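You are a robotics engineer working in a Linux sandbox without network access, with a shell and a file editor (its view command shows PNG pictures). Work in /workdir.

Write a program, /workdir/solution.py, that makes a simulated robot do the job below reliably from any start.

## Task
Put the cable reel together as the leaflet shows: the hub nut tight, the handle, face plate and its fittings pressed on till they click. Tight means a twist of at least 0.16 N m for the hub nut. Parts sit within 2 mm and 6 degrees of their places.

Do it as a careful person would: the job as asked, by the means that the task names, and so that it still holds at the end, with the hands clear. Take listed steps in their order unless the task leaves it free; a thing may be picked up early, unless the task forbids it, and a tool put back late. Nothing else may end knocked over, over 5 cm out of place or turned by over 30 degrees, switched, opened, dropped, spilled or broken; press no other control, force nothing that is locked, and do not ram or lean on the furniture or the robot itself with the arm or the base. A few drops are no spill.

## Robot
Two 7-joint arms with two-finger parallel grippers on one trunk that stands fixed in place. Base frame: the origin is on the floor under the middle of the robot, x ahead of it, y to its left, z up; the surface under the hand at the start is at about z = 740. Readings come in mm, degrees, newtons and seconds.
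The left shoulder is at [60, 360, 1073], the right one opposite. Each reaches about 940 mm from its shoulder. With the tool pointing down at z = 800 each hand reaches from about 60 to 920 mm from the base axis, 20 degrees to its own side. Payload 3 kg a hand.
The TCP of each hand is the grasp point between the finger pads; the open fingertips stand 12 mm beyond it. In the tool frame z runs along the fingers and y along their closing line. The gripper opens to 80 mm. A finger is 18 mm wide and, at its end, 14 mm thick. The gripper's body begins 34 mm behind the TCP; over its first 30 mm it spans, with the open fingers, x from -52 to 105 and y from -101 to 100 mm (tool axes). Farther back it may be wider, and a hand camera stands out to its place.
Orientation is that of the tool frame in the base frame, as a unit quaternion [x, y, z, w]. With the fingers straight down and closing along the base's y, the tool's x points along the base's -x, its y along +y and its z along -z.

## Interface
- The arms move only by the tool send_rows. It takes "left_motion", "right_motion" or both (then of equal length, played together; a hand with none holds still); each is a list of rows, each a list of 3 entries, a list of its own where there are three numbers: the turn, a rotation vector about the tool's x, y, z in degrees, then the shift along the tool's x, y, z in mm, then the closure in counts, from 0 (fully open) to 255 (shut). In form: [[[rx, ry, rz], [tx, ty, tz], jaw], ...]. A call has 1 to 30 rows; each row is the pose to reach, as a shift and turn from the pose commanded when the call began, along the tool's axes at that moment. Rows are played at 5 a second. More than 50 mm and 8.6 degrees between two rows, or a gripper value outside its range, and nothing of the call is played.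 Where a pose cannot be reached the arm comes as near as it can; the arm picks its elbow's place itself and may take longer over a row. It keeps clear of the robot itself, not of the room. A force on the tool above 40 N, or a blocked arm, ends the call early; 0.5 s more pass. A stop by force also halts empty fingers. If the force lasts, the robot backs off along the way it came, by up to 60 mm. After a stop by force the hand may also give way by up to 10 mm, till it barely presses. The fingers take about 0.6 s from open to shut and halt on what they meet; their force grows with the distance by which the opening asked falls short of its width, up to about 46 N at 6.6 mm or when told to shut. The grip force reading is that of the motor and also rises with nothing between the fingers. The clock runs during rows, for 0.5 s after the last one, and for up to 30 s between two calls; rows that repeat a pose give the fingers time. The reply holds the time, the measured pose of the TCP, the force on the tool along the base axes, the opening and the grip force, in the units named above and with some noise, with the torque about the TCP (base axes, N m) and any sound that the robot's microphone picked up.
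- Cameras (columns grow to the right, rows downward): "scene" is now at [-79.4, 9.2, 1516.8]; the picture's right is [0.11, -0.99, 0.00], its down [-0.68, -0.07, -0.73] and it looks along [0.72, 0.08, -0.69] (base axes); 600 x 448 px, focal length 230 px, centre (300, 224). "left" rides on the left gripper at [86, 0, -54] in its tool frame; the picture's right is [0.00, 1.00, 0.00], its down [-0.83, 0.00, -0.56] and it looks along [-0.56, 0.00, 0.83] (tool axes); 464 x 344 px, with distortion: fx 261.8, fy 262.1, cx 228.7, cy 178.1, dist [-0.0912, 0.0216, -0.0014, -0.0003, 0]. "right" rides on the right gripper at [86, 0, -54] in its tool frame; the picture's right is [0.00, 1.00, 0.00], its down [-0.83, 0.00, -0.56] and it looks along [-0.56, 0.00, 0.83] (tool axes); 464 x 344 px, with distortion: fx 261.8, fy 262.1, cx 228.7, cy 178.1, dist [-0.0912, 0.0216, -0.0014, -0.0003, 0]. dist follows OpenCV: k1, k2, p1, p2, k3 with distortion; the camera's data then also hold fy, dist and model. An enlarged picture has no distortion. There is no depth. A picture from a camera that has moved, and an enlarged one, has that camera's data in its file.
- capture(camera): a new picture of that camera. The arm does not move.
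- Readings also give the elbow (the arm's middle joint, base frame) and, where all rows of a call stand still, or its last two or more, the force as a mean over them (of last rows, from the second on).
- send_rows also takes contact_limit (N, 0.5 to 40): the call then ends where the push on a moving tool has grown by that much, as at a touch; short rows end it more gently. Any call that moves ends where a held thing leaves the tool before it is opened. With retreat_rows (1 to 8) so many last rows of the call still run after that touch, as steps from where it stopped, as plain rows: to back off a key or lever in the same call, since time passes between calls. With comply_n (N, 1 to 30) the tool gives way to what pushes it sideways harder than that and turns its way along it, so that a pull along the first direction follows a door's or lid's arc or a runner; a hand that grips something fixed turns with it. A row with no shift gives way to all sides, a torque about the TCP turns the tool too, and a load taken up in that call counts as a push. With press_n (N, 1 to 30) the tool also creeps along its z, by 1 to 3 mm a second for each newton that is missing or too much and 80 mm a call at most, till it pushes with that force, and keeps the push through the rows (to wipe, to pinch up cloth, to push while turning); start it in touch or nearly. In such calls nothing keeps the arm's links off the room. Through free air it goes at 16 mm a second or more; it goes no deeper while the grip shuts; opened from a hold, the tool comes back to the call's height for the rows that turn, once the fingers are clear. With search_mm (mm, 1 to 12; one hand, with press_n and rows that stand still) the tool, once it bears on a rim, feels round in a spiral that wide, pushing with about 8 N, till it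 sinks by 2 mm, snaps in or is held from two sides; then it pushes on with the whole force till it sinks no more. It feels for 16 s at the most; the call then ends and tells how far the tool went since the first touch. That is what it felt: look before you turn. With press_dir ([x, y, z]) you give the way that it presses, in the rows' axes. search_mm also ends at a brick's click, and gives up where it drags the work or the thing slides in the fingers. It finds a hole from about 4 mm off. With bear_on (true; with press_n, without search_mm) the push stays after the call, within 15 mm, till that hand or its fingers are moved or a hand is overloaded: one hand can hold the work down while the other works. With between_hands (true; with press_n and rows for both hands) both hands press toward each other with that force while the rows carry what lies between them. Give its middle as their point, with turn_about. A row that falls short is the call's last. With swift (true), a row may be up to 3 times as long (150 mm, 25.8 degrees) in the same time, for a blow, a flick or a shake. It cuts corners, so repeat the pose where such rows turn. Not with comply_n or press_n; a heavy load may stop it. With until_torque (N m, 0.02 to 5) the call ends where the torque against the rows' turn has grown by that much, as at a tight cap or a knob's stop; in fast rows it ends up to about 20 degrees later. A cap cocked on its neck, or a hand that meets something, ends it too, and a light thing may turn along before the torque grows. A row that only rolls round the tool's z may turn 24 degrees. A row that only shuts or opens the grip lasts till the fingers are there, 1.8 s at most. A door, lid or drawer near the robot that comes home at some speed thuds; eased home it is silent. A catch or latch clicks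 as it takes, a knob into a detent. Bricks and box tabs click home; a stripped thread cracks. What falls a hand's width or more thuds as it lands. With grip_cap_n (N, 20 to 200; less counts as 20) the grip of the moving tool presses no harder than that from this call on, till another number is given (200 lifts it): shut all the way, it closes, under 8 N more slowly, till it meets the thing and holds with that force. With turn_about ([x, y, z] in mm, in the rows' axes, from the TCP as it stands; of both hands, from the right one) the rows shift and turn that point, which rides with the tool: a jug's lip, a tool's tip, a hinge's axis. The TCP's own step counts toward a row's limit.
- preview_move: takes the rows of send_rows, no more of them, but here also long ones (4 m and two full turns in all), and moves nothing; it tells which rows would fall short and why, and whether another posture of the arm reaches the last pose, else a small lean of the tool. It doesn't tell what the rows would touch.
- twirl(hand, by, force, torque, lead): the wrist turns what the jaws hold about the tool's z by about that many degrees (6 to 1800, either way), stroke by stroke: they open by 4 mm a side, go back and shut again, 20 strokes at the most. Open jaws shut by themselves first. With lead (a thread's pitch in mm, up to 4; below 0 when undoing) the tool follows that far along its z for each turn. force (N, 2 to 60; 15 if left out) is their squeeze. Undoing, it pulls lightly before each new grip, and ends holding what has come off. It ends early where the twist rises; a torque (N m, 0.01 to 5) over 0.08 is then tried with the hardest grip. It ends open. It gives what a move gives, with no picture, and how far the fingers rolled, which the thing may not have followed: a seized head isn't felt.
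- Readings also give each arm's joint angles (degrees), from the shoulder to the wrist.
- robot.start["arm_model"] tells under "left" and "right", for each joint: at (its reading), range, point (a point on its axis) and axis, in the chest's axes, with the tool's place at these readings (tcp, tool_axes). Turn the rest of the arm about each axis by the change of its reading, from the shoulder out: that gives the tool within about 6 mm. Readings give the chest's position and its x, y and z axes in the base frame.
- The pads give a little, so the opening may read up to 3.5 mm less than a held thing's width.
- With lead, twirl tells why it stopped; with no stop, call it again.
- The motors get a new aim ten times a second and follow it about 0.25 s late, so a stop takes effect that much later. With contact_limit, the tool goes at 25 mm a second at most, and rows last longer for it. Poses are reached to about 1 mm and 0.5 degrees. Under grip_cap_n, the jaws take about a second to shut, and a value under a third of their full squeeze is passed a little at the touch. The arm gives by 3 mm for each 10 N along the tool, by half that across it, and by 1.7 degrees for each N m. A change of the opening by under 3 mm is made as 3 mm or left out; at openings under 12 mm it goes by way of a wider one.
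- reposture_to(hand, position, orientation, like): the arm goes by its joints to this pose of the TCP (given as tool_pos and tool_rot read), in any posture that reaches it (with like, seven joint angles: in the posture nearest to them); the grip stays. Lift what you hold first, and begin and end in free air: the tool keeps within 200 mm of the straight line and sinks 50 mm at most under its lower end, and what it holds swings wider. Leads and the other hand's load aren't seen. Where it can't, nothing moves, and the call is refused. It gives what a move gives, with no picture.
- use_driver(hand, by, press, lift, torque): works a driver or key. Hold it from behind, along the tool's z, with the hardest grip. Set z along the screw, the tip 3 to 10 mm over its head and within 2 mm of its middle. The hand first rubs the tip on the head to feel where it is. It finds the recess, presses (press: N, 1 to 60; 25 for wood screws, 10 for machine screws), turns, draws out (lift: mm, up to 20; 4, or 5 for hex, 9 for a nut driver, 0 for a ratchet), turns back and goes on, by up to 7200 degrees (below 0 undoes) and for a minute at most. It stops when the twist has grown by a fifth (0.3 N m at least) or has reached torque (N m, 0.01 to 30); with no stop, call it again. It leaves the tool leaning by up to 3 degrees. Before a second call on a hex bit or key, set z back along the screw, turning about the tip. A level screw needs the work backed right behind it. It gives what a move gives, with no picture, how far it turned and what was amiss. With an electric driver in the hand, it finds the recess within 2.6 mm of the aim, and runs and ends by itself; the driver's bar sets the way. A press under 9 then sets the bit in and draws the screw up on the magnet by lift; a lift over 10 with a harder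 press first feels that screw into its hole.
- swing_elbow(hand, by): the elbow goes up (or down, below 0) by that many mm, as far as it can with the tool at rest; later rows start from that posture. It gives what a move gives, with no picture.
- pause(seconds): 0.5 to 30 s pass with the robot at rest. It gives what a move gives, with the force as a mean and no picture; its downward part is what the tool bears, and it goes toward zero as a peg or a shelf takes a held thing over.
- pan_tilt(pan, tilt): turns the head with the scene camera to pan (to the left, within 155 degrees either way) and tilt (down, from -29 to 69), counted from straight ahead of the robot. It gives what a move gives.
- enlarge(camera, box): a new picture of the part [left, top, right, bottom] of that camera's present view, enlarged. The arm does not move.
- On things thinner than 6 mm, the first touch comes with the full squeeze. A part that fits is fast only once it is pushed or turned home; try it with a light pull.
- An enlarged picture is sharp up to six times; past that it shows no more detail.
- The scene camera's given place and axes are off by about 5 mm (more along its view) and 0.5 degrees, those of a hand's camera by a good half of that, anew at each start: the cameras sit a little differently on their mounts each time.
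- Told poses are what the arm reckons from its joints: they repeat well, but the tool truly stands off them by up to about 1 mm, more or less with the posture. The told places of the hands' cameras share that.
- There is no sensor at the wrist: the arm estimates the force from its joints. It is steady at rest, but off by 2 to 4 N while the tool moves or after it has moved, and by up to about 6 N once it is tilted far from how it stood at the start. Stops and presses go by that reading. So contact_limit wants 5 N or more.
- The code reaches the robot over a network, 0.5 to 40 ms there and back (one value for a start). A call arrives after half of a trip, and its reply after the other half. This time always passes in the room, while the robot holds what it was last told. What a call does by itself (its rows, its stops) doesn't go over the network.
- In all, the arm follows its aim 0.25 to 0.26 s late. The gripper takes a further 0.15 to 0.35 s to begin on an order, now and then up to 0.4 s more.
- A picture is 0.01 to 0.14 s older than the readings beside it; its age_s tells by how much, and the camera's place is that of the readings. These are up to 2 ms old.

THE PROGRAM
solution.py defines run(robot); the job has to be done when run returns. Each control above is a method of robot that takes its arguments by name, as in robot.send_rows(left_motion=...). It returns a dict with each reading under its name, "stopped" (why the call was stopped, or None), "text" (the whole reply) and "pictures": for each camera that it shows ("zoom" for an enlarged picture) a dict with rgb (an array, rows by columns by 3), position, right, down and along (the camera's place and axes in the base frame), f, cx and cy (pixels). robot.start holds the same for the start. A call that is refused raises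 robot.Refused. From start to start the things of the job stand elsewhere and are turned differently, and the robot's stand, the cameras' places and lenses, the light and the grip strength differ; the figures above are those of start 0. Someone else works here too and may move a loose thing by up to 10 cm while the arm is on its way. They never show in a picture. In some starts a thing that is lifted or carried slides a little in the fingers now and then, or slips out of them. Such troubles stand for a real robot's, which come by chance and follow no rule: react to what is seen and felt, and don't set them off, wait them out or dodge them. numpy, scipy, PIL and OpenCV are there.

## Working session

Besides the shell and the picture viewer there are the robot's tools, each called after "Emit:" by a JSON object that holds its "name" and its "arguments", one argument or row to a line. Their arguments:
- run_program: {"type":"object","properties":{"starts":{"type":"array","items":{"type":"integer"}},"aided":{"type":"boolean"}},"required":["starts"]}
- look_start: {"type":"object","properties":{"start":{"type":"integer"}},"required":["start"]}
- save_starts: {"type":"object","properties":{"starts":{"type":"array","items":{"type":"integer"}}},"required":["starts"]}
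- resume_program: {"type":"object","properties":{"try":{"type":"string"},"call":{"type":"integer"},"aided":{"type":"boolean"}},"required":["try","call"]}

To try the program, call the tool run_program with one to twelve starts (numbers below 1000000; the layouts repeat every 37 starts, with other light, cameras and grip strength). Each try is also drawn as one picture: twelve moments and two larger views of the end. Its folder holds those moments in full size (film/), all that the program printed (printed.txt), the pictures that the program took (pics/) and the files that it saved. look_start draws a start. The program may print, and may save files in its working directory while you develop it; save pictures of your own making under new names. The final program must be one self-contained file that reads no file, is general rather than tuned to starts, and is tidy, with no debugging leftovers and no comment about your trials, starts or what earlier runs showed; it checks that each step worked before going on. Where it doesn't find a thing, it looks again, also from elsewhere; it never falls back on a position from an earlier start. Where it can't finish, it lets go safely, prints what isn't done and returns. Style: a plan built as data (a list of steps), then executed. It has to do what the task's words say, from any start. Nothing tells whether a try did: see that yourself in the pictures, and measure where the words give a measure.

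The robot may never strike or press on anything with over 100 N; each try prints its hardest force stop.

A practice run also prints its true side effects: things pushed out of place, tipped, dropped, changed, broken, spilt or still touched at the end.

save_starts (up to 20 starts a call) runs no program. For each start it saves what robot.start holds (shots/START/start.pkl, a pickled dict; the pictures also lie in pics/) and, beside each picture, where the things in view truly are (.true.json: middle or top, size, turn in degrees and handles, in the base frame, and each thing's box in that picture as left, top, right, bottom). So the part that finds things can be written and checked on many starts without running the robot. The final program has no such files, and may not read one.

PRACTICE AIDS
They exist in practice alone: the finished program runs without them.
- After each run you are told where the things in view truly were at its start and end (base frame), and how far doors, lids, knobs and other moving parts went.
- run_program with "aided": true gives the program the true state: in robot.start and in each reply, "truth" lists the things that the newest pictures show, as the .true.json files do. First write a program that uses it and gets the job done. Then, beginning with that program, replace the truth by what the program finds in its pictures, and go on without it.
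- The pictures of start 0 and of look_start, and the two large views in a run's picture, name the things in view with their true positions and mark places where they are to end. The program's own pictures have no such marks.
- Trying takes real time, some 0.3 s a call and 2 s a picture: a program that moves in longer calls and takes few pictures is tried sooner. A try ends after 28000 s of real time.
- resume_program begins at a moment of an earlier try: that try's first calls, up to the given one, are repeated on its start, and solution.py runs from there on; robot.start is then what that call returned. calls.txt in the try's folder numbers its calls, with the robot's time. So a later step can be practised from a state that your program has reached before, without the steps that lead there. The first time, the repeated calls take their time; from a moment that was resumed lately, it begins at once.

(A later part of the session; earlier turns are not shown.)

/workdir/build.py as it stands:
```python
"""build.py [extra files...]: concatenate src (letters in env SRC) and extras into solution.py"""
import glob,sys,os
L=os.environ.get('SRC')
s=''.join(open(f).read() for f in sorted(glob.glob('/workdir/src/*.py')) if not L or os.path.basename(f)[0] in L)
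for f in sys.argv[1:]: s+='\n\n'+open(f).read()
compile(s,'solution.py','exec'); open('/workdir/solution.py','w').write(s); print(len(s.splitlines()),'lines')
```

View /workdir/runs/019_start11/film.png

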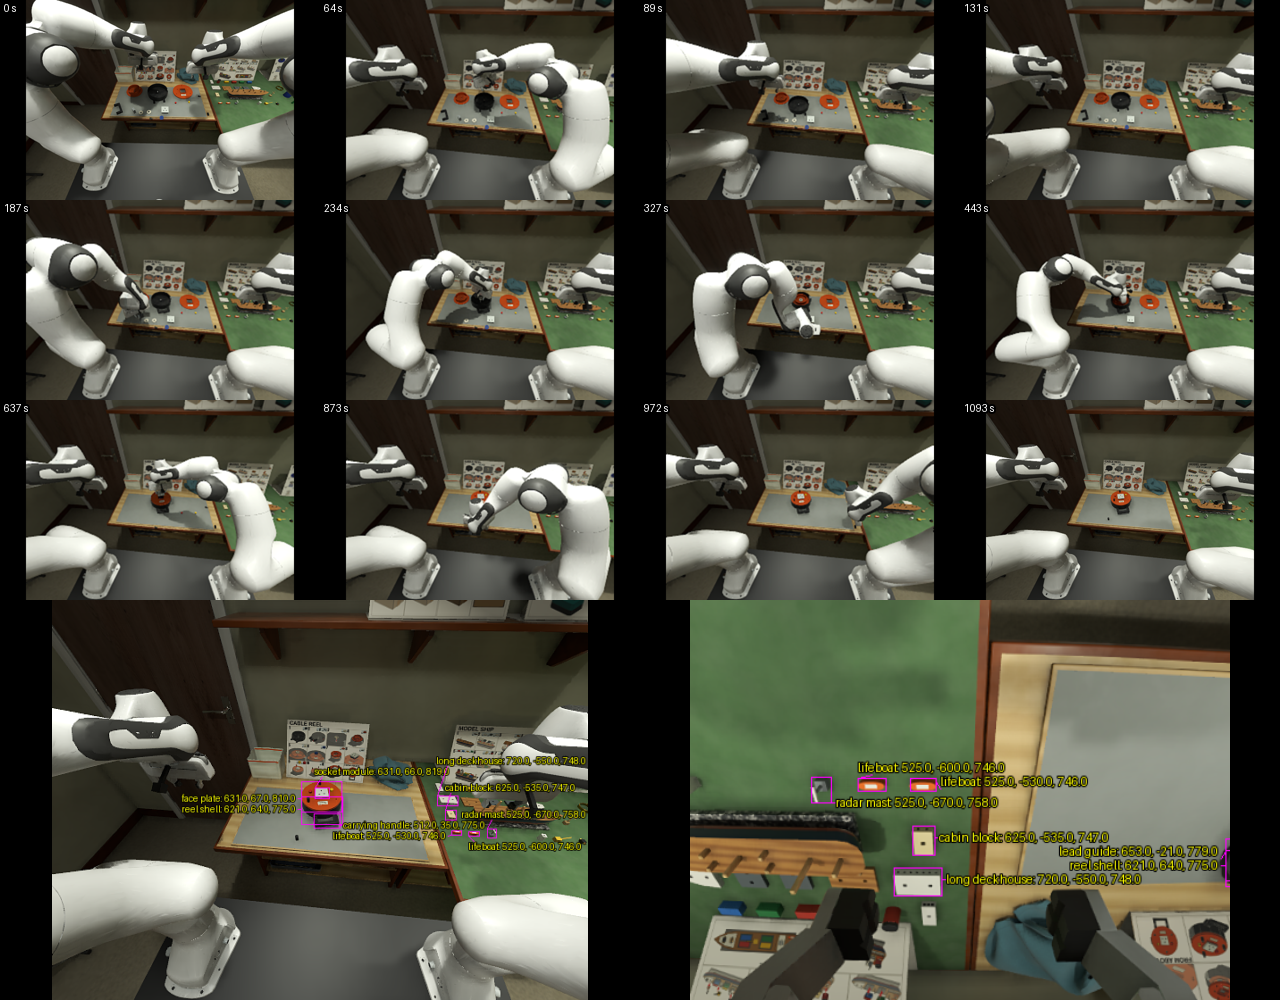

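```bash
cd /workdir; cut -c1-240 runs/019_start11/printed.txt | sed 's/the force on the tool changed by as much as was asked.*\[\] /TOUCH /' | sed -n 151,235p; sed -n '100,110p;565,575p' runs/019_start11/calls.txt | cut -c1-300
```

```text
[383 t701] STEP fit the pilot lens cpu 53
[383 t701]  take pilot lens right price 0.4 last True width 16.0 lean 10 10 [ 526.6 -251.1  755. ] [668.8  23.8 814.4]
[387 t707]   see pilot lens  0.80/172 [ 0.7 -0.2 -0.1] [ 0.  -0.  -1.2] v055
[390 t712]   grip 14.4 [ 1.2 -1.   1.8]
[395 t720]   see pilot lens held 0.75/104 [ 0. -0.  0.] [-0.6 -0.1 -0. ] v056
[397 t722]   see face plate  0.66/603 [-0.3 -0.   0.3] [-0.  -0.1  0. ] v057
[403 t729]     send_rows {'press_n': 18}  ['heard: snap'] [669.1  24.3 828.3] F [ 0.1 -0.5 18.3] Mz 0.05 gap 14.4
[403 t729]   release pilot lens [50.7 22.8 16.7] [ 0.1 -0.5 18.3]
fit the pilot lens: the right hand fell short of its aim (None)
[409 t738]   see face plate  0.72/802 [ 0.1  0.7 -0.2] [ 0.   0.1 -1.4] v058
[412 t741]   see pilot lens  0.81/173 [-0.7 -0.4  0.6] [ 0.  -0.2  0. ] v059
[412 t741] STEP fit the winding peg cpu 54
[419 t753]   search winding peg 0.73 [ 599.1 -357.2  755.8] tilt 90 head 71 yaw 162 ['v060', 'v061']
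[419 t753]  take winding peg right price 9.9 last False width 14.0 lean 50 30 [ 599.1 -357.2  755.8] [ 481.3 -152.   751.5]
[422 t759]   see winding peg  0.80/169 [-0.4  0.2 -0.3] [-0.1  0.  -0.1] v062
[425 t764]   grip 12.5 [1.2 0.1 1.7]
[430 t772]   see winding peg held 0.86/71 [ 0.1 -0.4  0.2] [ 0.4 -0.1  0. ] v063
[431 t774]   release winding peg [ 479.8 -150.2  761.9] [-0.2 -1.8  1.9]
[433 t777]  take winding peg right price 0.6 last True width 14.0 lean 10 10 [ 480.7 -150.1  761.5] [703.9  85.7 813.6]
[436 t784]   see winding peg  0.56/184 [ 0.3 -2.3 -0. ] [ 0.  -0.  -6.2] v064
[442 t791]   grip 13.1 [ 0.7 -0.9  2.4]
[448 t802]   see winding peg held 0.59/104 [-0.4 -0.2 -0.3] [ 0.2 -0.1 -0. ] v065
[450 t803]   see face plate  0.78/332 [-0.6 -0.7 -0.1] [-0.1 -0.   0.2] v066
[455 t809]     send_rows {'contact_limit': 6} stopped in row 5 (right hand): TOUCH [703.7  85.8 838.6] F [0.2 0.4 2.8] Mz 0
[456 t826]     send_rows {'press_n': 10, 'search_mm': 4}  [] [702.4  79.8 836.6] F [7.4 2.7 5.5] Mz -0.14 gap 12.8
[457 t828]     send_rows {'contact_limit': 6} stopped in row 4 (right hand): TOUCH [702.4  79.8 836.9] F [1.5 1.5 0.5] Mz -
[458 t829]     send_rows {'press_n': 18}  [] [702.8  80.2 835.7] F [ 0.3 -0.4 17.2] Mz -0.02 gap 12.8
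[459 t831]     send_rows {'press_n': 30}  ['heard: snap'] [703.1  80.3 832.4] F [ 2.   1.6 30.2] Mz 0.11 gap 13.1
[459 t831]   release winding peg [ 4.6 72.5 16.8] [ 2.   1.6 30.2]
fit the winding peg: the right hand fell short of its aim (None)
[466 t843]   see face plate  0.69/807 [-2.4  0.4  0.2] [ 0.   0.1 -4.9] v067
[469 t846]   see winding peg  0.78/179 [-0.3  0.6  0.3] [ 0.2 -1.1  0. ] v068
[469 t846] STEP fit the winding peg cpu 62
[476 t858]   search winding peg 0.54 [354.8  77.9 746.4] tilt 90 head -104 yaw -9 ['v069', 'v070']
[476 t858]  take winding peg right price 52.7 last False width 24.0 lean 5 5 [354.8  77.9 747. ] [430.8 186.  757. ]
[480 t867]   see winding peg  0.66/129 [-0.4  0.4  0. ] [ 0. -0. -0.] v071
[484 t873]   grip 23.4 [-0.3 -0.3  0.9]
[489 t879]   see winding peg held 0.93/59 [ 1.4  1.6 -1.7] [0.  0.  0.2] v072
[490 t881]   release winding peg [442.6 181.7 756.6] [ 0.6 -0.9  2.2]
[492 t884]  take winding peg left price 9.4 last True width 14.0 lean 40 50 [442.6 181.7 756.5] [582.3 121.8 814. ]
[498 t897]   see winding peg  0.82/152 [-1.1 -1.5 -0.2] [-0.  -0.  -0.1] v073
[502 t904]   grip 12.5 [-0.1  1.6  1.2]
[508 t914]   see winding peg held 0.89/137 [ 0.1 -0.1 -0.2] [ 0.   0.2 -0. ] v074
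[510 t915]   see face plate  0.59/385 [1.6 2.7 1.2] [-0.2  0.1  0.7] v075
[515 t921]     send_rows {'contact_limit': 6} stopped in row 4 (left hand): TOUCH [586.3 133.4 841.3] F [0.1 0.5 3.5] Mz -
[516 t927]     send_rows {'press_n': 10, 'search_mm': 4} stopped in row 3 (left hand): it sank and bears again, or is held from two sides; the commanded pose is now the measured one [] [583.6 130.8 835.8] F [-0.1  0.6  4.6] Mz -0.15 gap 12.
[517 t929]     send_rows {'press_n': 18}  ['heard: snap'] [583.6 130.7 832. ] F [-1.8 -0.1 16.3] Mz -0.09 gap 12.5
[517 t929]   release winding peg [-61.6 -40.1  15.8] [-1.8 -0.1 16.3]
[522 t934]   see winding peg  0.85/161 [-2.1 -3.5  0.5] [-4.   1.6  0. ] v076
fit the winding peg: the winding peg doesn't sit in its place
[526 t942]   see face plate  0.66/740 [-0.8 -2.2 -0.5] [ 0.1 -0.   1.7] v077
[534 t957]   search winding peg 0.71 [ 406.9 -391.3  747.4] tilt 92 head -6 yaw -81 ['v078', 'v079']
[534 t957]  take winding peg right price 54.0 last False width 24.0 lean 25 10 [ 406.9 -391.3  747.4] [ 515.3 -159.3  757. ]
[540 t974]   see winding peg  0.87/129 [ 0.3  0.  -0.2] [-0.1 -1.4 -0.2] v080
[545 t981]   grip 23.4 [ 1.1 -0.9  0.8]
[550 t988]   see winding peg held 0.71/80 [ 0.7  0.1 -0.7] [-0.4 -0.3  0.1] v081
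[551 t990]   release winding peg [ 522.3 -169.9  756.9] [ 0.5 -0.6  1.7]
[553 t992]  take winding peg right price 8.8 last True width 14.0 lean 50 40 [ 522.3 -169.8  756.5] [580.9 120.4 814.7]
[557 t1000]   see winding peg  0.79/169 [-0.8 -0.3 -0.5] [ 0.   0.  -0.1] v082
[562 t1007]   grip 12.5 [-1.3 -1.6  1.6]
[568 t1017]   see winding peg held 0.78/72 [0.4 0.  0.4] [ 0.1  0.2 -0. ] v083
[570 t1018]   see face plate  0.52/425 [ 0.1 -0.2  0.4] [ 0.  -0.   0.1] v084
fit the winding peg: the right hand fell short of its aim (None)
fit the winding peg: the right hand fell short of its aim (None)
[577 t1028]   see winding peg held 0.64/71 [ 0.  -0.2  0. ] [-0.3  0.1  0. ] v085
[578 t1030]   release winding peg [420.2 230.2 761.8] [1.  0.9 1.3]
[584 t1038]   see face plate  0.67/768 [ 0.2 -0.3 -0.9] [ 0.   0.  -1.7] v086
[591 t1048]   search winding peg 0.68 [420.3 230.3 760.9] tilt 0 head 171 yaw -1 ['v087', 'v088']
[591 t1048]  take winding peg right price 0.0 last True width 14.0 lean 0 0 [420.3 230.3 761.5] [582.6 121.3 814.2]
[594 t1053]   see winding peg  0.64/184 [-0.2 -0.8 -0.1] [-0.  -0.  -3.2] v089
[600 t1061]   grip 12.8 [ 0.1 -0.9  0.3]
[605 t1068]   see winding peg held 0.53/107 [0.6 0.4 0.1] [ 0.1  0.4 -0. ] v090
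[607 t1069]   see face plate  0.65/426 [0.2 0.3 0.6] [-0.   0.1  0.2] v091
fit the winding peg: the right hand fell short of its aim (None)
[608 t1070] STEP take the hands away cpu 74
take the hands away: the right hand fell short of its aim (None)
[614 t1079]   see winding peg held 0.55/107 [ 0.1  0.1 -0. ] [-1.1  0.8 -0. ] v092
[615 t1081]   release winding peg [421.4 150.  761.5] [ 0.6 -0.1  1.8]
[621 t1089]   see face plate  0.68/769 [-0.2  0.1 -0.6] [ 0.  -0.  -0.2] v093
Not done: fit the winding peg; fit the winding peg; turn the face plate's label toward the handle
100 165.9 s send_rows
101 166.8 s send_rows
102 168.4 s send_rows
103 170.1 s send_rows
104 171.8 s send_rows
105 173.5 s send_rows
106 175.2 s send_rows
107 177.2 s send_rows
108 178.2 s pause
109 178.2 s enlarge
110 180.1 s send_rows
565 1014.4 s send_rows
566 1015.8 s send_rows
567 1016.8 s pause
568 1016.8 s enlarge
569 1017.8 s pause
570 1017.8 s enlarge
571 1019.8 s send_rows
572 1021.5 s send_rows
573 1023.2 s send_rows
574 1025.4 s send_rows
575 1027.3 s send_rows
```

```bash
cd /workdir; cat explib.py | head -80; grep -n "pop" runs/*/printed.txt | cut -c1-200 | head
```

```text
import numpy as np, pickle, json
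from scipy.spatial.transform import Rotation as Rot
from PIL import Image
def down(yaw=0., lean=0.):
    """tool down; yaw=0: camera on the robot's side; lean>0 turns about tool y"""
    R0=np.diag([-1.,1,-1])
    return Rot.from_euler('z',yaw,degrees=True).as_matrix()@R0@Rot.from_euler('y',lean,degrees=True).as_matrix()
class Arm:
    def __init__(s,robot,side,st):
        s.r=robot;s.side=side;s.st=st;s.jaw=0
    @property
    def p(s): return np.array(s.st['last'][s.side+'_tool_pos'],float)
    @property
    def R(s): return Rot.from_quat(s.st['last'][s.side+'_tool_rot']).as_matrix()
    def go(s,p,R=None,jaw=None,step=45,**kw):
        R=s.R if R is None else R
        if jaw is not None: s.jaw=jaw
        for _ in range(4):
            d=s.R.T@(np.array(p,float)-s.p); w=Rot.from_matrix(s.R.T@R).as_rotvec(degrees=True)
            n=int(max(1,np.ceil(np.linalg.norm(d)/step),np.ceil(np.linalg.norm(w)/8)))
            rows=[[list(w*k/n),list(d*k/n),s.jaw] for k in range(1,min(n,30)+1)]
            r=s.r.send_rows(**{s.side+'_motion':rows},**kw); s.st['last']=r
            if n<=30 or r['stopped']: break
        e=np.linalg.norm(s.p-p)
        if e>2 or r['stopped']: print('go',s.side,np.round(p),'err',round(e,1),r['stopped'], r['text'][:300] if e>2 else '')
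        return r
    def look(s,target,dist,yaw,elev=56.,**kw):
        R=down(yaw,0)@Rot.from_euler('y',-(56-elev),degrees=True).as_matrix()
        al=R@np.array([-0.56,0,0.83]); c=np.array(target)-al*dist
        return s.go(c-R@np.array([86,0,-54.]),R,**kw)
def save(pic,name):
    Image.fromarray(pic['rgb']).save(name+'.png')
    json.dump({k:(v if not hasattr(v,'tolist') else v.tolist()) for k,v in pic.items() if k!='rgb'},open(name+'.json','w'))
runs/019_start11/printed.txt:134:[346 t650]     send_rows {}  ['heard: pop'] [634.1  66.1 837. ] F [ 0.1 -0.6  0.5] Mz 0.01 gap 66.9
```

```bash
cd /workdir; cat mont.py; python mont.py 3 1 1 runs/019_start11/v07[3-7]*.jpg runs/019_start11/v049*.jpg
```

```text
import sys,numpy as np
from PIL import Image,ImageDraw
def mont(out,cols,files,scale=1.0,gamma=1.0):
    ims=[Image.open(f).convert('RGB') for f in files]
    ims=[i.resize((int(i.width*scale),int(i.height*scale)),Image.LANCZOS) for i in ims]
    w=max(i.width for i in ims);h=max(i.height for i in ims);rows=-(-len(ims)//cols)
    M=Image.new('RGB',(w*cols,h*rows))
    for k,i in enumerate(ims):
        if gamma!=1: i=Image.fromarray((255*(np.array(i)/255.)**gamma).astype('uint8'))
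        ImageDraw.Draw(i).text((3,3),files[k].split('/')[-1],fill=(255,255,0)); M.paste(i,(k%cols*w,k//cols*h))
    M.save(out)
if __name__=='__main__':
    a=sys.argv[1:]
    mont('w/m.png',int(a[0]),a[3:],float(a[1]),float(a[2]))
```

View /workdir/w/m.png

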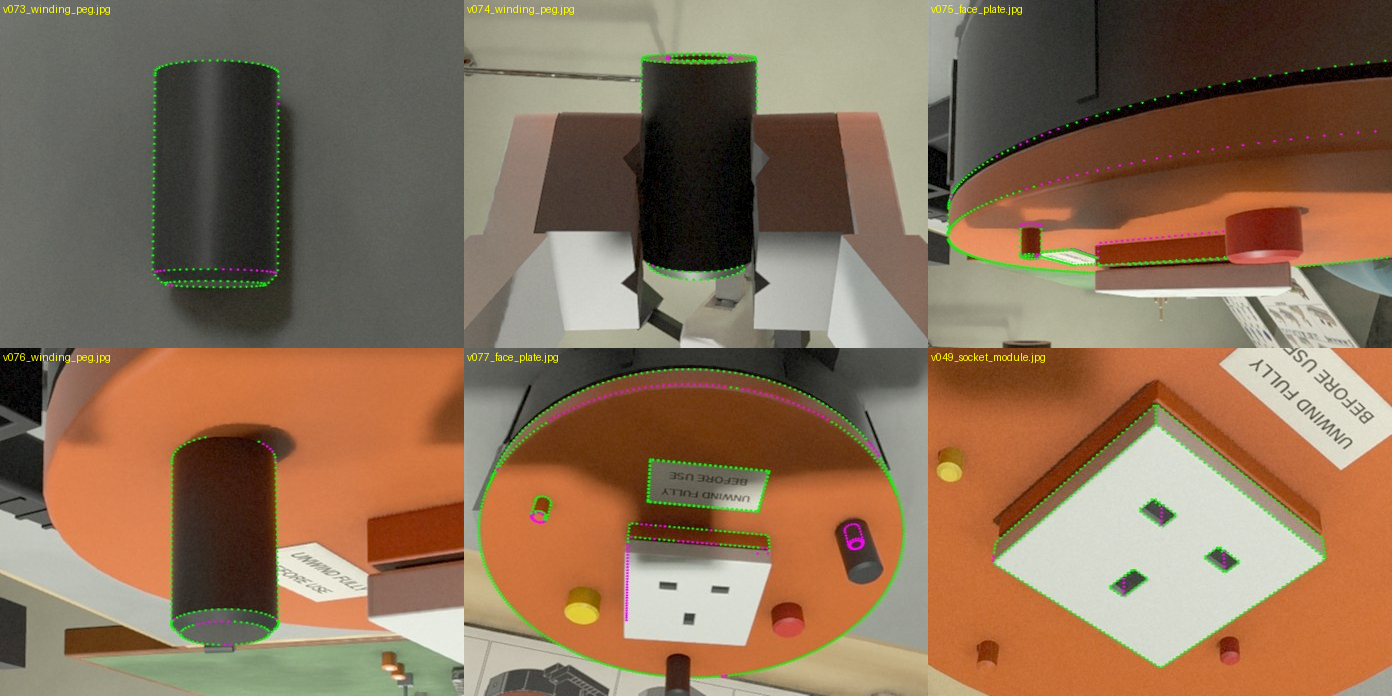

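```bash
cd /workdir; cp solution.py w/solution_v1.py; cat > exp/e10.py <<'EOF'
np.set_printoptions(suppress=True, linewidth=200, precision=2)
def run(robot):
    print(robot.start['text'][:1500])
    def show(tag, r):
        q=Rotation.from_quat(r['right_tool_rot']).as_rotvec(degrees=True)
        print(tag, r['t'], r['right_tool_pos'], q, r['right_force'], r['right_finger_gap'], r['stopped'], [l for l in r['text'].splitlines() if not l.startswith(('left_','right_','t:','chest','head'))], [l for l in r['text'].splitlines() if l.startswith('heard')])
    R=Rotation.from_quat(robot.start['right_tool_rot']).as_matrix()
    dn=(-R[2]).tolist(); up=lambda h:(h*R[2]).tolist()
    z=[[0,0,0],[0,0,0],255]
    show('push30', robot.send_rows(right_motion=[z]*6, press_n=30, comply_n=1.5, press_dir=dn))
    show('pause', robot.pause(seconds=1))
    show('zero', robot.send_rows(right_motion=[z]*3))
    show('zero', robot.send_rows(right_motion=[z]*3))
    show('open', robot.send_rows(right_motion=[[[0,0,0],[0,0,0],42]]*3))
    show('pause', robot.pause(seconds=1))
    show('up10', robot.send_rows(right_motion=[[[0,0,0],up(10),42]]*3))
    show('up20', robot.send_rows(right_motion=[[[0,0,0],up(20),42]]*3))
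EOF
SRC=a python build.py exp/e10.py; ls runs/015_start11 | head -20
```

```text
136 lines
calls.txt
film
film.png
pics
printed.txt
solution.py
under.png
under_raw.png
v01_shell.png
v02_guide.png
v03_face plate.png
v04_inhand.png
v05_inhand2.png
v06_plate_on.png
v07_socket module.png
v08_inhand.png
v09_reel.png
v10_inhand2.png
v11_socket_on.png
v12_reset cap.png
```

Emit:
{"name": "resume_program", "arguments": {
  "try": "019_start11",
  "call": 344
}}

```text
start 11: the program ran to its end; ended at 658 s after 8 calls; force stops 0; side effects: none; picture: runs/020_start11/film.png
truly, at the start (base frame, mm): reel shell middle [616.0, 31.0, 775.0], turned -81.0 degrees; lead guide middle [416.0, 223.0, 770.0], turned 126.0 degrees; nylon washer middle [407.0, 165.0, 753.0], turned 158.0 degrees; nylon washer middle [415.0, 100.0, 753.0], turned -90.0 degrees; winding drum middle [660.0, 262.0, 768.0], turned 66.0 degrees; carrying handle middle [445.0, 363.0, 758.0], turned 28.0 degrees; hub nut middle [364.0, -6.0, 753.0], turned 78.0 degrees; face plate middle [653.0, -207.0, 762.0], turned -87.0 degrees; socket module middle [430.0, -34.0, 761.0], turned -90.0 degrees; reset cap middle [516.0, -130.0, 754.0], turned 53.0 degrees; pilot lens middle [527.0, -251.0, 754.0], turned -156.0 degrees; winding peg middle [597.0, -356.0, 756.0], turned -9.0 degrees; grey work board middle [550.0, 20.0, 744.0], turned -90.0 degrees; lifeboat middle [525.0, -530.0, 746.0], turned -90.0 degrees; reel leaflet middle [916.0, 68.0, 873.0], turned -92.0 degrees; cabin block middle [625.0, -535.0, 747.0], turned -90.0 degrees
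truly, at the end (base frame, mm): reel shell middle [623.0, 64.0, 775.0], turned -76.0 degrees; winding drum middle [633.0, 66.0, 785.0], turned 43.0 degrees; carrying handle middle [513.0, 37.0, 775.0], turned -76.0 degrees; face plate middle [633.0, 66.0, 810.0], turned -74.0 degrees; socket module middle [633.0, 66.0, 819.0], turned -74.0 degrees; reset cap middle [516.0, -130.0, 754.0], turned 53.0 degrees; winding peg middle [354.0, 78.0, 747.0], turned 166.0 degrees; winding peg middle [407.0, -391.0, 747.0], turned -6.0 degrees; grey work board middle [550.0, 20.0, 744.0], turned -90.0 degrees; reel leaflet middle [916.0, 68.0, 873.0], turned -92.0 degrees; open gear bag middle [860.0, 385.0, 794.0]; teal shorts middle [897.0, -284.0, 773.0], its own corners (two of the hem, then the upper outer ends) [[848.0, -274.0, 741.0], [854.0, -391.0, 741.0], [963.0, -405.0, 744.0], [988.0, -256.0, 743.0]], the middle of its top edge [917.0, -360.0, 741.0], 18% lying open
t: 646.3
left_tool_pos: [401.3, 480.5, 1050.4]
left_tool_rot: [0.002, 1.0, 0.0, 0.002]
left_force: [-0.1, 0.2, 1.7]
left_mean force: [-0.11, 0.33, 1.68]
left_moment: [-0.28, -0.14, -0.23]
left_finger_gap: 59.8
left_grip_force: 0.0
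left_joint angles: [15.0, -37.7, -32.6, 152.3, -21.7, 62.5, -1.7]
left_elbow: [-62.1, 439.0, 1365.2]
right_tool_pos: [633.6, 66.2, 836.0]
right_tool_rot: [-0.14, 0.986, -0.014, -0.089]
right_force: [-0.6, -1.7, 17.1]
right_mean force: [-0.82, -2.02, 14.55]
right_moment: [0.21, -0.08, 0.13]
right_finger_gap: 57.9
right_grip_force: 50.0
right_joint angles: [25.9, 52.9, 14.4, 72.3, -8.9, 65.8, 23.9]
right_elbow: [321.0, -211.2, 1200.0]
right joints allow a turn about the tool's z of: [110.0, -250.0]
chest position: [-0.7, -0.1, 1072.9]
chest axes: [[1.0, 0.0, 0.0004], [0.0, 1.0, 0.0001], [-0.0004, -0.0001, 1.0]]
head pan, tilt: [5.0, 46.0]
push30 648.0 [634.0, 66.2, 835.6] [  23.92 -168.67    1.88] [-0.6, -1.2, 28.7] 57.9 None ["right joints allow a turn about the tool's z of: [110.0, -250.0]", 'heard: snap'] ['heard: snap']
pause 649.5 [634.1, 66.2, 835.5] [  23.94 -168.78    1.88] [-0.6, -1.2, 28.7] 57.9 None [] []
zero 650.6 [634.1, 66.2, 835.5] [  23.94 -168.78    1.88] [-0.3, -1.1, 28.6] 57.9 None ["right joints allow a turn about the tool's z of: [110.0, -250.0]"] []
zero 651.7 [634.4, 66.2, 836.0] [  23.94 -168.78    1.88] [-0.2, -1.2, 28.6] 57.9 None ["right joints allow a turn about the tool's z of: [110.0, -250.0]"] []
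open 654.1 [634.5, 66.3, 836.7] [  23.79 -168.92    1.88] [-0.1, 0.1, 0.0] 66.9 None ["right joints allow a turn about the tool's z of: [110.0, -250.0]", 'heard: pop'] ['heard: pop']
pause 655.6 [634.6, 66.3, 836.7] [  23.79 -168.92    1.88] [0.0, 0.1, 0.0] 66.9 None [] []
up10 656.7 [630.1, 63.6, 828.7] [  23.67 -167.88    2.55] [0.0, 0.0, 1.6] 66.9 None ["right joints allow a turn about the tool's z of: [110.0, -250.0]"] []
up20 657.8 [629.9, 63.0, 848.5] [  23.67 -167.88    2.55] [0.1, -0.2, -0.7] 66.9 None ["right joints allow a turn about the tool's z of: [110.0, -250.0]"] []
```

```bash
cd /workdir; cat > exp/e11.py <<'EOF'
np.set_printoptions(suppress=True, linewidth=200, precision=2)
def run(robot):
    def show(tag, r):
        q=Rotation.from_quat(r['right_tool_rot']).as_rotvec(degrees=True)
        print(tag, r['t'], r['right_tool_pos'], q, r['right_force'], r['right_finger_gap'], r['stopped'], [l for l in r['text'].splitlines() if l.startswith('heard')])
    R=Rotation.from_quat(robot.start['right_tool_rot']).as_matrix()
    dn=(-R[2]).tolist(); up=lambda h:(h*R[2]).tolist()
    z=[[0,0,0],[0,0,0],255]
    row=lambda h,j:[[[0,0,0],up(h),j]]*3
    show('push30', robot.send_rows(right_motion=[z]*6, press_n=30, comply_n=1.5, press_dir=dn))
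    show('push5', robot.send_rows(right_motion=[z]*6, press_n=5, comply_n=1.5, press_dir=dn))
    show('pause', robot.pause(seconds=1))
    show('open', robot.send_rows(right_motion=row(0,42)))
    show('up20', robot.send_rows(right_motion=row(20,42)))
    show('close', robot.send_rows(right_motion=row(0,200)))
    z=[[0,0,0],[0,0,0],200]
    show('down', robot.send_rows(right_motion=row(-25,200),contact_limit=6))
    show('push30', robot.send_rows(right_motion=[z]*8, press_n=30, comply_n=1.5, press_dir=dn))
    show('deeper', robot.send_rows(right_motion=row(-4,200)))
    show('push5', robot.send_rows(right_motion=[z]*6, press_n=5, comply_n=1.5, press_dir=dn))
    show('up20', robot.send_rows(right_motion=row(20,200)))
    show('open', robot.send_rows(right_motion=row(0,42)))
    show('down', robot.send_rows(right_motion=row(-29,42),contact_limit=6))
    show('grip', robot.send_rows(right_motion=row(0,255)))
    for k in range(14): show('pull', robot.send_rows(right_motion=row(1.5,255)))
    z=[[0,0,0],[0,0,0],255]
    show('down', robot.send_rows(right_motion=row(-25,255),contact_limit=6))
    show('push30', robot.send_rows(right_motion=[z]*8, press_n=30, comply_n=1.5, press_dir=dn))
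    show('open', robot.send_rows(right_motion=row(0,42)))
    show('up20', robot.send_rows(right_motion=row(40,42)))
    show('close', robot.send_rows(right_motion=row(0,200)))
    z=[[0,0,0],[0,0,0],200]
    show('down', robot.send_rows(right_motion=row(-30,200),contact_limit=6))
    show('push30', robot.send_rows(right_motion=[z]*8, press_n=30, comply_n=1.5, press_dir=dn))
    show('deeper', robot.send_rows(right_motion=row(-4,200)))
    show('deeper', robot.send_rows(right_motion=row(-4,200)))
    show('up20', robot.send_rows(right_motion=row(40,200)))
EOF
SRC=a python build.py exp/e11.py
```

```text
156 lines
```

Emit:
{"name": "resume_program", "arguments": {
  "try": "019_start11",
  "call": 344
}}

```text
start 11: the program ran to its end; ended at 700 s after 38 calls; force stops 1, the hardest at 45 N; side effects: none; picture: runs/021_start11/film.png
truly, at the start (base frame, mm): reel shell middle [616.0, 31.0, 775.0], turned -81.0 degrees; lead guide middle [416.0, 223.0, 770.0], turned 126.0 degrees; nylon washer middle [407.0, 165.0, 753.0], turned 158.0 degrees; nylon washer middle [415.0, 100.0, 753.0], turned -90.0 degrees; winding drum middle [660.0, 262.0, 768.0], turned 66.0 degrees; carrying handle middle [445.0, 363.0, 758.0], turned 28.0 degrees; hub nut middle [364.0, -6.0, 753.0], turned 78.0 degrees; face plate middle [653.0, -207.0, 762.0], turned -87.0 degrees; socket module middle [430.0, -34.0, 761.0], turned -90.0 degrees; reset cap middle [516.0, -130.0, 754.0], turned 53.0 degrees; pilot lens middle [527.0, -251.0, 754.0], turned -156.0 degrees; winding peg middle [597.0, -356.0, 756.0], turned -9.0 degrees; grey work board middle [550.0, 20.0, 744.0], turned -90.0 degrees; lifeboat middle [525.0, -530.0, 746.0], turned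 -90.0 degrees; reel leaflet middle [916.0, 68.0, 873.0], turned -92.0 degrees; cabin block middle [625.0, -535.0, 747.0], turned -90.0 degrees
truly, at the end (base frame, mm): reel shell middle [624.0, 63.0, 775.0], turned -76.0 degrees; carrying handle middle [513.0, 37.0, 775.0], turned -77.0 degrees; face plate middle [633.0, 66.0, 810.0], turned -74.0 degrees; socket module middle [633.0, 66.0, 818.0], turned -74.0 degrees; winding peg middle [354.0, 78.0, 747.0], turned 166.0 degrees; winding peg middle [407.0, -391.0, 747.0], turned -6.0 degrees; grey work board middle [550.0, 20.0, 744.0], turned -90.0 degrees; reel leaflet middle [916.0, 68.0, 873.0], turned -92.0 degrees; open gear bag middle [860.0, 385.0, 794.0]
168.6     1.71] [0.0, -0.1, 1.1] 58.6 None []
pull 669.4 [630.5, 64.7, 832.5] [  23.57 -168.6     1.54] [0.0, 0.1, -3.3] 58.6 None []
pull 670.5 [630.3, 64.3, 833.1] [  23.56 -168.49    1.71] [-0.3, -0.4, -6.3] 58.6 None []
pull 671.6 [631.2, 64.5, 834.8] [  23.57 -168.6     1.71] [-0.3, 0.5, -7.4] 58.6 None []
pull 672.7 [630.8, 64.5, 836.0] [  23.42 -168.74    1.54] [-0.2, 0.1, -8.1] 58.6 None []
pull 673.9 [630.9, 64.3, 837.7] [  23.42 -168.74    1.54] [0.0, 0.2, -8.4] 58.6 None []
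pull 675.0 [630.6, 64.3, 839.2] [  23.59 -168.72    1.71] [0.1, -0.2, -8.4] 58.6 None []
pull 676.1 [630.6, 64.4, 840.7] [  23.42 -168.74    1.54] [0.1, -0.1, -8.5] 58.6 None []
pull 677.2 [630.1, 64.1, 842.3] [  23.42 -168.74    1.54] [0.0, 0.1, -8.3] 58.6 None []
pull 678.3 [630.4, 64.0, 843.8] [  23.42 -168.74    1.54] [-0.7, 0.3, -8.5] 58.6 None []
pull 679.4 [630.3, 64.3, 845.3] [  23.42 -168.74    1.54] [-0.8, 0.2, -8.5] 58.6 None []
pull 680.5 [630.0, 64.2, 846.9] [  23.42 -168.74    1.54] [-0.5, 0.1, -8.6] 58.6 None []
pull 681.6 [629.9, 64.2, 848.4] [  23.42 -168.74    1.54] [-0.5, -0.2, -8.6] 58.6 None []
pull 682.8 [629.8, 63.9, 850.1] [  23.42 -168.74    1.54] [-0.1, -0.5, -8.9] 58.6 None []
pull 683.9 [630.4, 64.2, 851.1] [  23.42 -168.74    1.54] [0.1, -0.5, -8.3] 58.6 None []
down 685.8 [631.0, 64.2, 832.0] [  23.59 -168.72    1.71] [0.7, -1.0, 3.8] 58.6 None []
push30 687.9 [631.6, 64.6, 832.1] [  23.39 -168.51    1.88] [-0.2, -0.9, 22.2] 58.6 None []
open 690.2 [632.1, 64.4, 832.3] [  23.39 -168.51    1.88] [0.4, -0.8, 0.2] 66.6 None []
up20 691.4 [628.7, 62.8, 857.1] [  23.16 -167.94    2.55] [0.2, 0.4, 0.3] 66.6 None []
close 693.3 [628.7, 62.8, 856.9] [  23.16 -167.94    2.55] [0.2, 0.3, 0.4] 17.3 None []
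down 694.6 [629.1, 63.0, 844.7] [  23.16 -167.94    2.55] [0.7, -1.8, 1.2] 17.3 stopped in row 1 (right hand): the force on the tool changed by as much as was asked; the commanded pose now lies on the row's line, as far along as the tool got []
push30 696.8 [629.4, 63.5, 844.3] [  23.51 -169.41    2.57] [-0.2, -1.1, 28.3] 17.3 None []
deeper 697.9 [629.7, 63.6, 844.2] [  23.35 -169.67    2.58] [-2.2, -3.2, 35.6] 17.3 None []
deeper 698.7 [631.5, 63.8, 844.3] [  23.36 -169.67    2.4 ] [0.4, -1.9, 4.6] 17.3 stopped in row 2 (right hand): the force on the tool passed its limit at 45 N (the readings are from after the stop); the commanded pose is now the measured one []
up20 699.8 [629.4, 63.6, 883.1] [  23.36 -169.67    2.4 ] [-0.3, -0.9, -0.8] 17.3 None []
```

```bash
cd /workdir; cat runs/021_start11/printed.txt | head -20
```

```text
push30 648.0 [634.0, 66.2, 835.6] [  23.92 -168.67    1.88] [-0.6, -1.2, 28.7] 57.9 None ['heard: snap']
push5 649.7 [632.9, 65.3, 836.9] [  23.21 -168.42    1.54] [0.8, -0.8, 5.3] 57.9 None ['heard: pop']
pause 651.2 [632.9, 65.4, 836.9] [  23.21 -168.42    1.54] [0.7, -0.7, 5.2] 57.9 None []
open 652.9 [632.8, 65.5, 837.1] [  23.22 -168.53    1.54] [-0.1, -0.5, 0.1] 66.9 None []
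up20 654.0 [632.1, 64.8, 853.9] [  23.16 -168.08    1.53] [-0.4, -0.4, 0.4] 66.9 None []
close 655.5 [632.1, 64.9, 853.8] [  23.16 -168.08    1.53] [-0.4, -0.4, 0.3] 17.0 None []
down 656.8 [632.2, 65.0, 845.8] [  23.16 -168.08    1.53] [-1.3, -0.3, 3.0] 17.0 stopped in row 1 (right hand): the force on the tool changed by as much as was asked; the commanded pose now lies on the row's line, as far along as the tool got []
push30 658.9 [633.3, 65.6, 843.9] [  23.68 -169.39    1.72] [-2.6, -0.8, 29.5] 17.0 None ['heard: snap']
deeper 660.0 [633.7, 65.8, 843.8] [  23.73 -169.86    1.72] [-4.6, -2.1, 36.3] 17.0 None []
push5 661.7 [631.9, 65.0, 844.4] [  23.62 -168.94    1.54] [-0.2, -0.9, 6.2] 17.0 None []
up20 662.8 [630.2, 64.2, 861.6] [  23.57 -168.6     1.54] [0.5, -1.2, 0.4] 17.0 None []
open 664.7 [630.2, 64.2, 861.5] [  23.57 -168.6     1.54] [0.5, -1.2, 0.4] 66.6 None []
down 666.8 [630.6, 64.4, 831.8] [  23.57 -168.6     1.54] [-0.2, -0.2, 1.6] 66.6 None []
grip 668.3 [630.6, 64.6, 831.9] [  23.57 -168.6     1.71] [0.0, -0.1, 1.1] 58.6 None []
pull 669.4 [630.5, 64.7, 832.5] [  23.57 -168.6     1.54] [0.0, 0.1, -3.3] 58.6 None []
pull 670.5 [630.3, 64.3, 833.1] [  23.56 -168.49    1.71] [-0.3, -0.4, -6.3] 58.6 None []
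pull 671.6 [631.2, 64.5, 834.8] [  23.57 -168.6     1.71] [-0.3, 0.5, -7.4] 58.6 None []
pull 672.7 [630.8, 64.5, 836.0] [  23.42 -168.74    1.54] [-0.2, 0.1, -8.1] 58.6 None []
pull 673.9 [630.9, 64.3, 837.7] [  23.42 -168.74    1.54] [0.0, 0.2, -8.4] 58.6 None []
pull 675.0 [630.6, 64.3, 839.2] [  23.59 -168.72    1.71] [0.1, -0.2, -8.4] 58.6 None []
```

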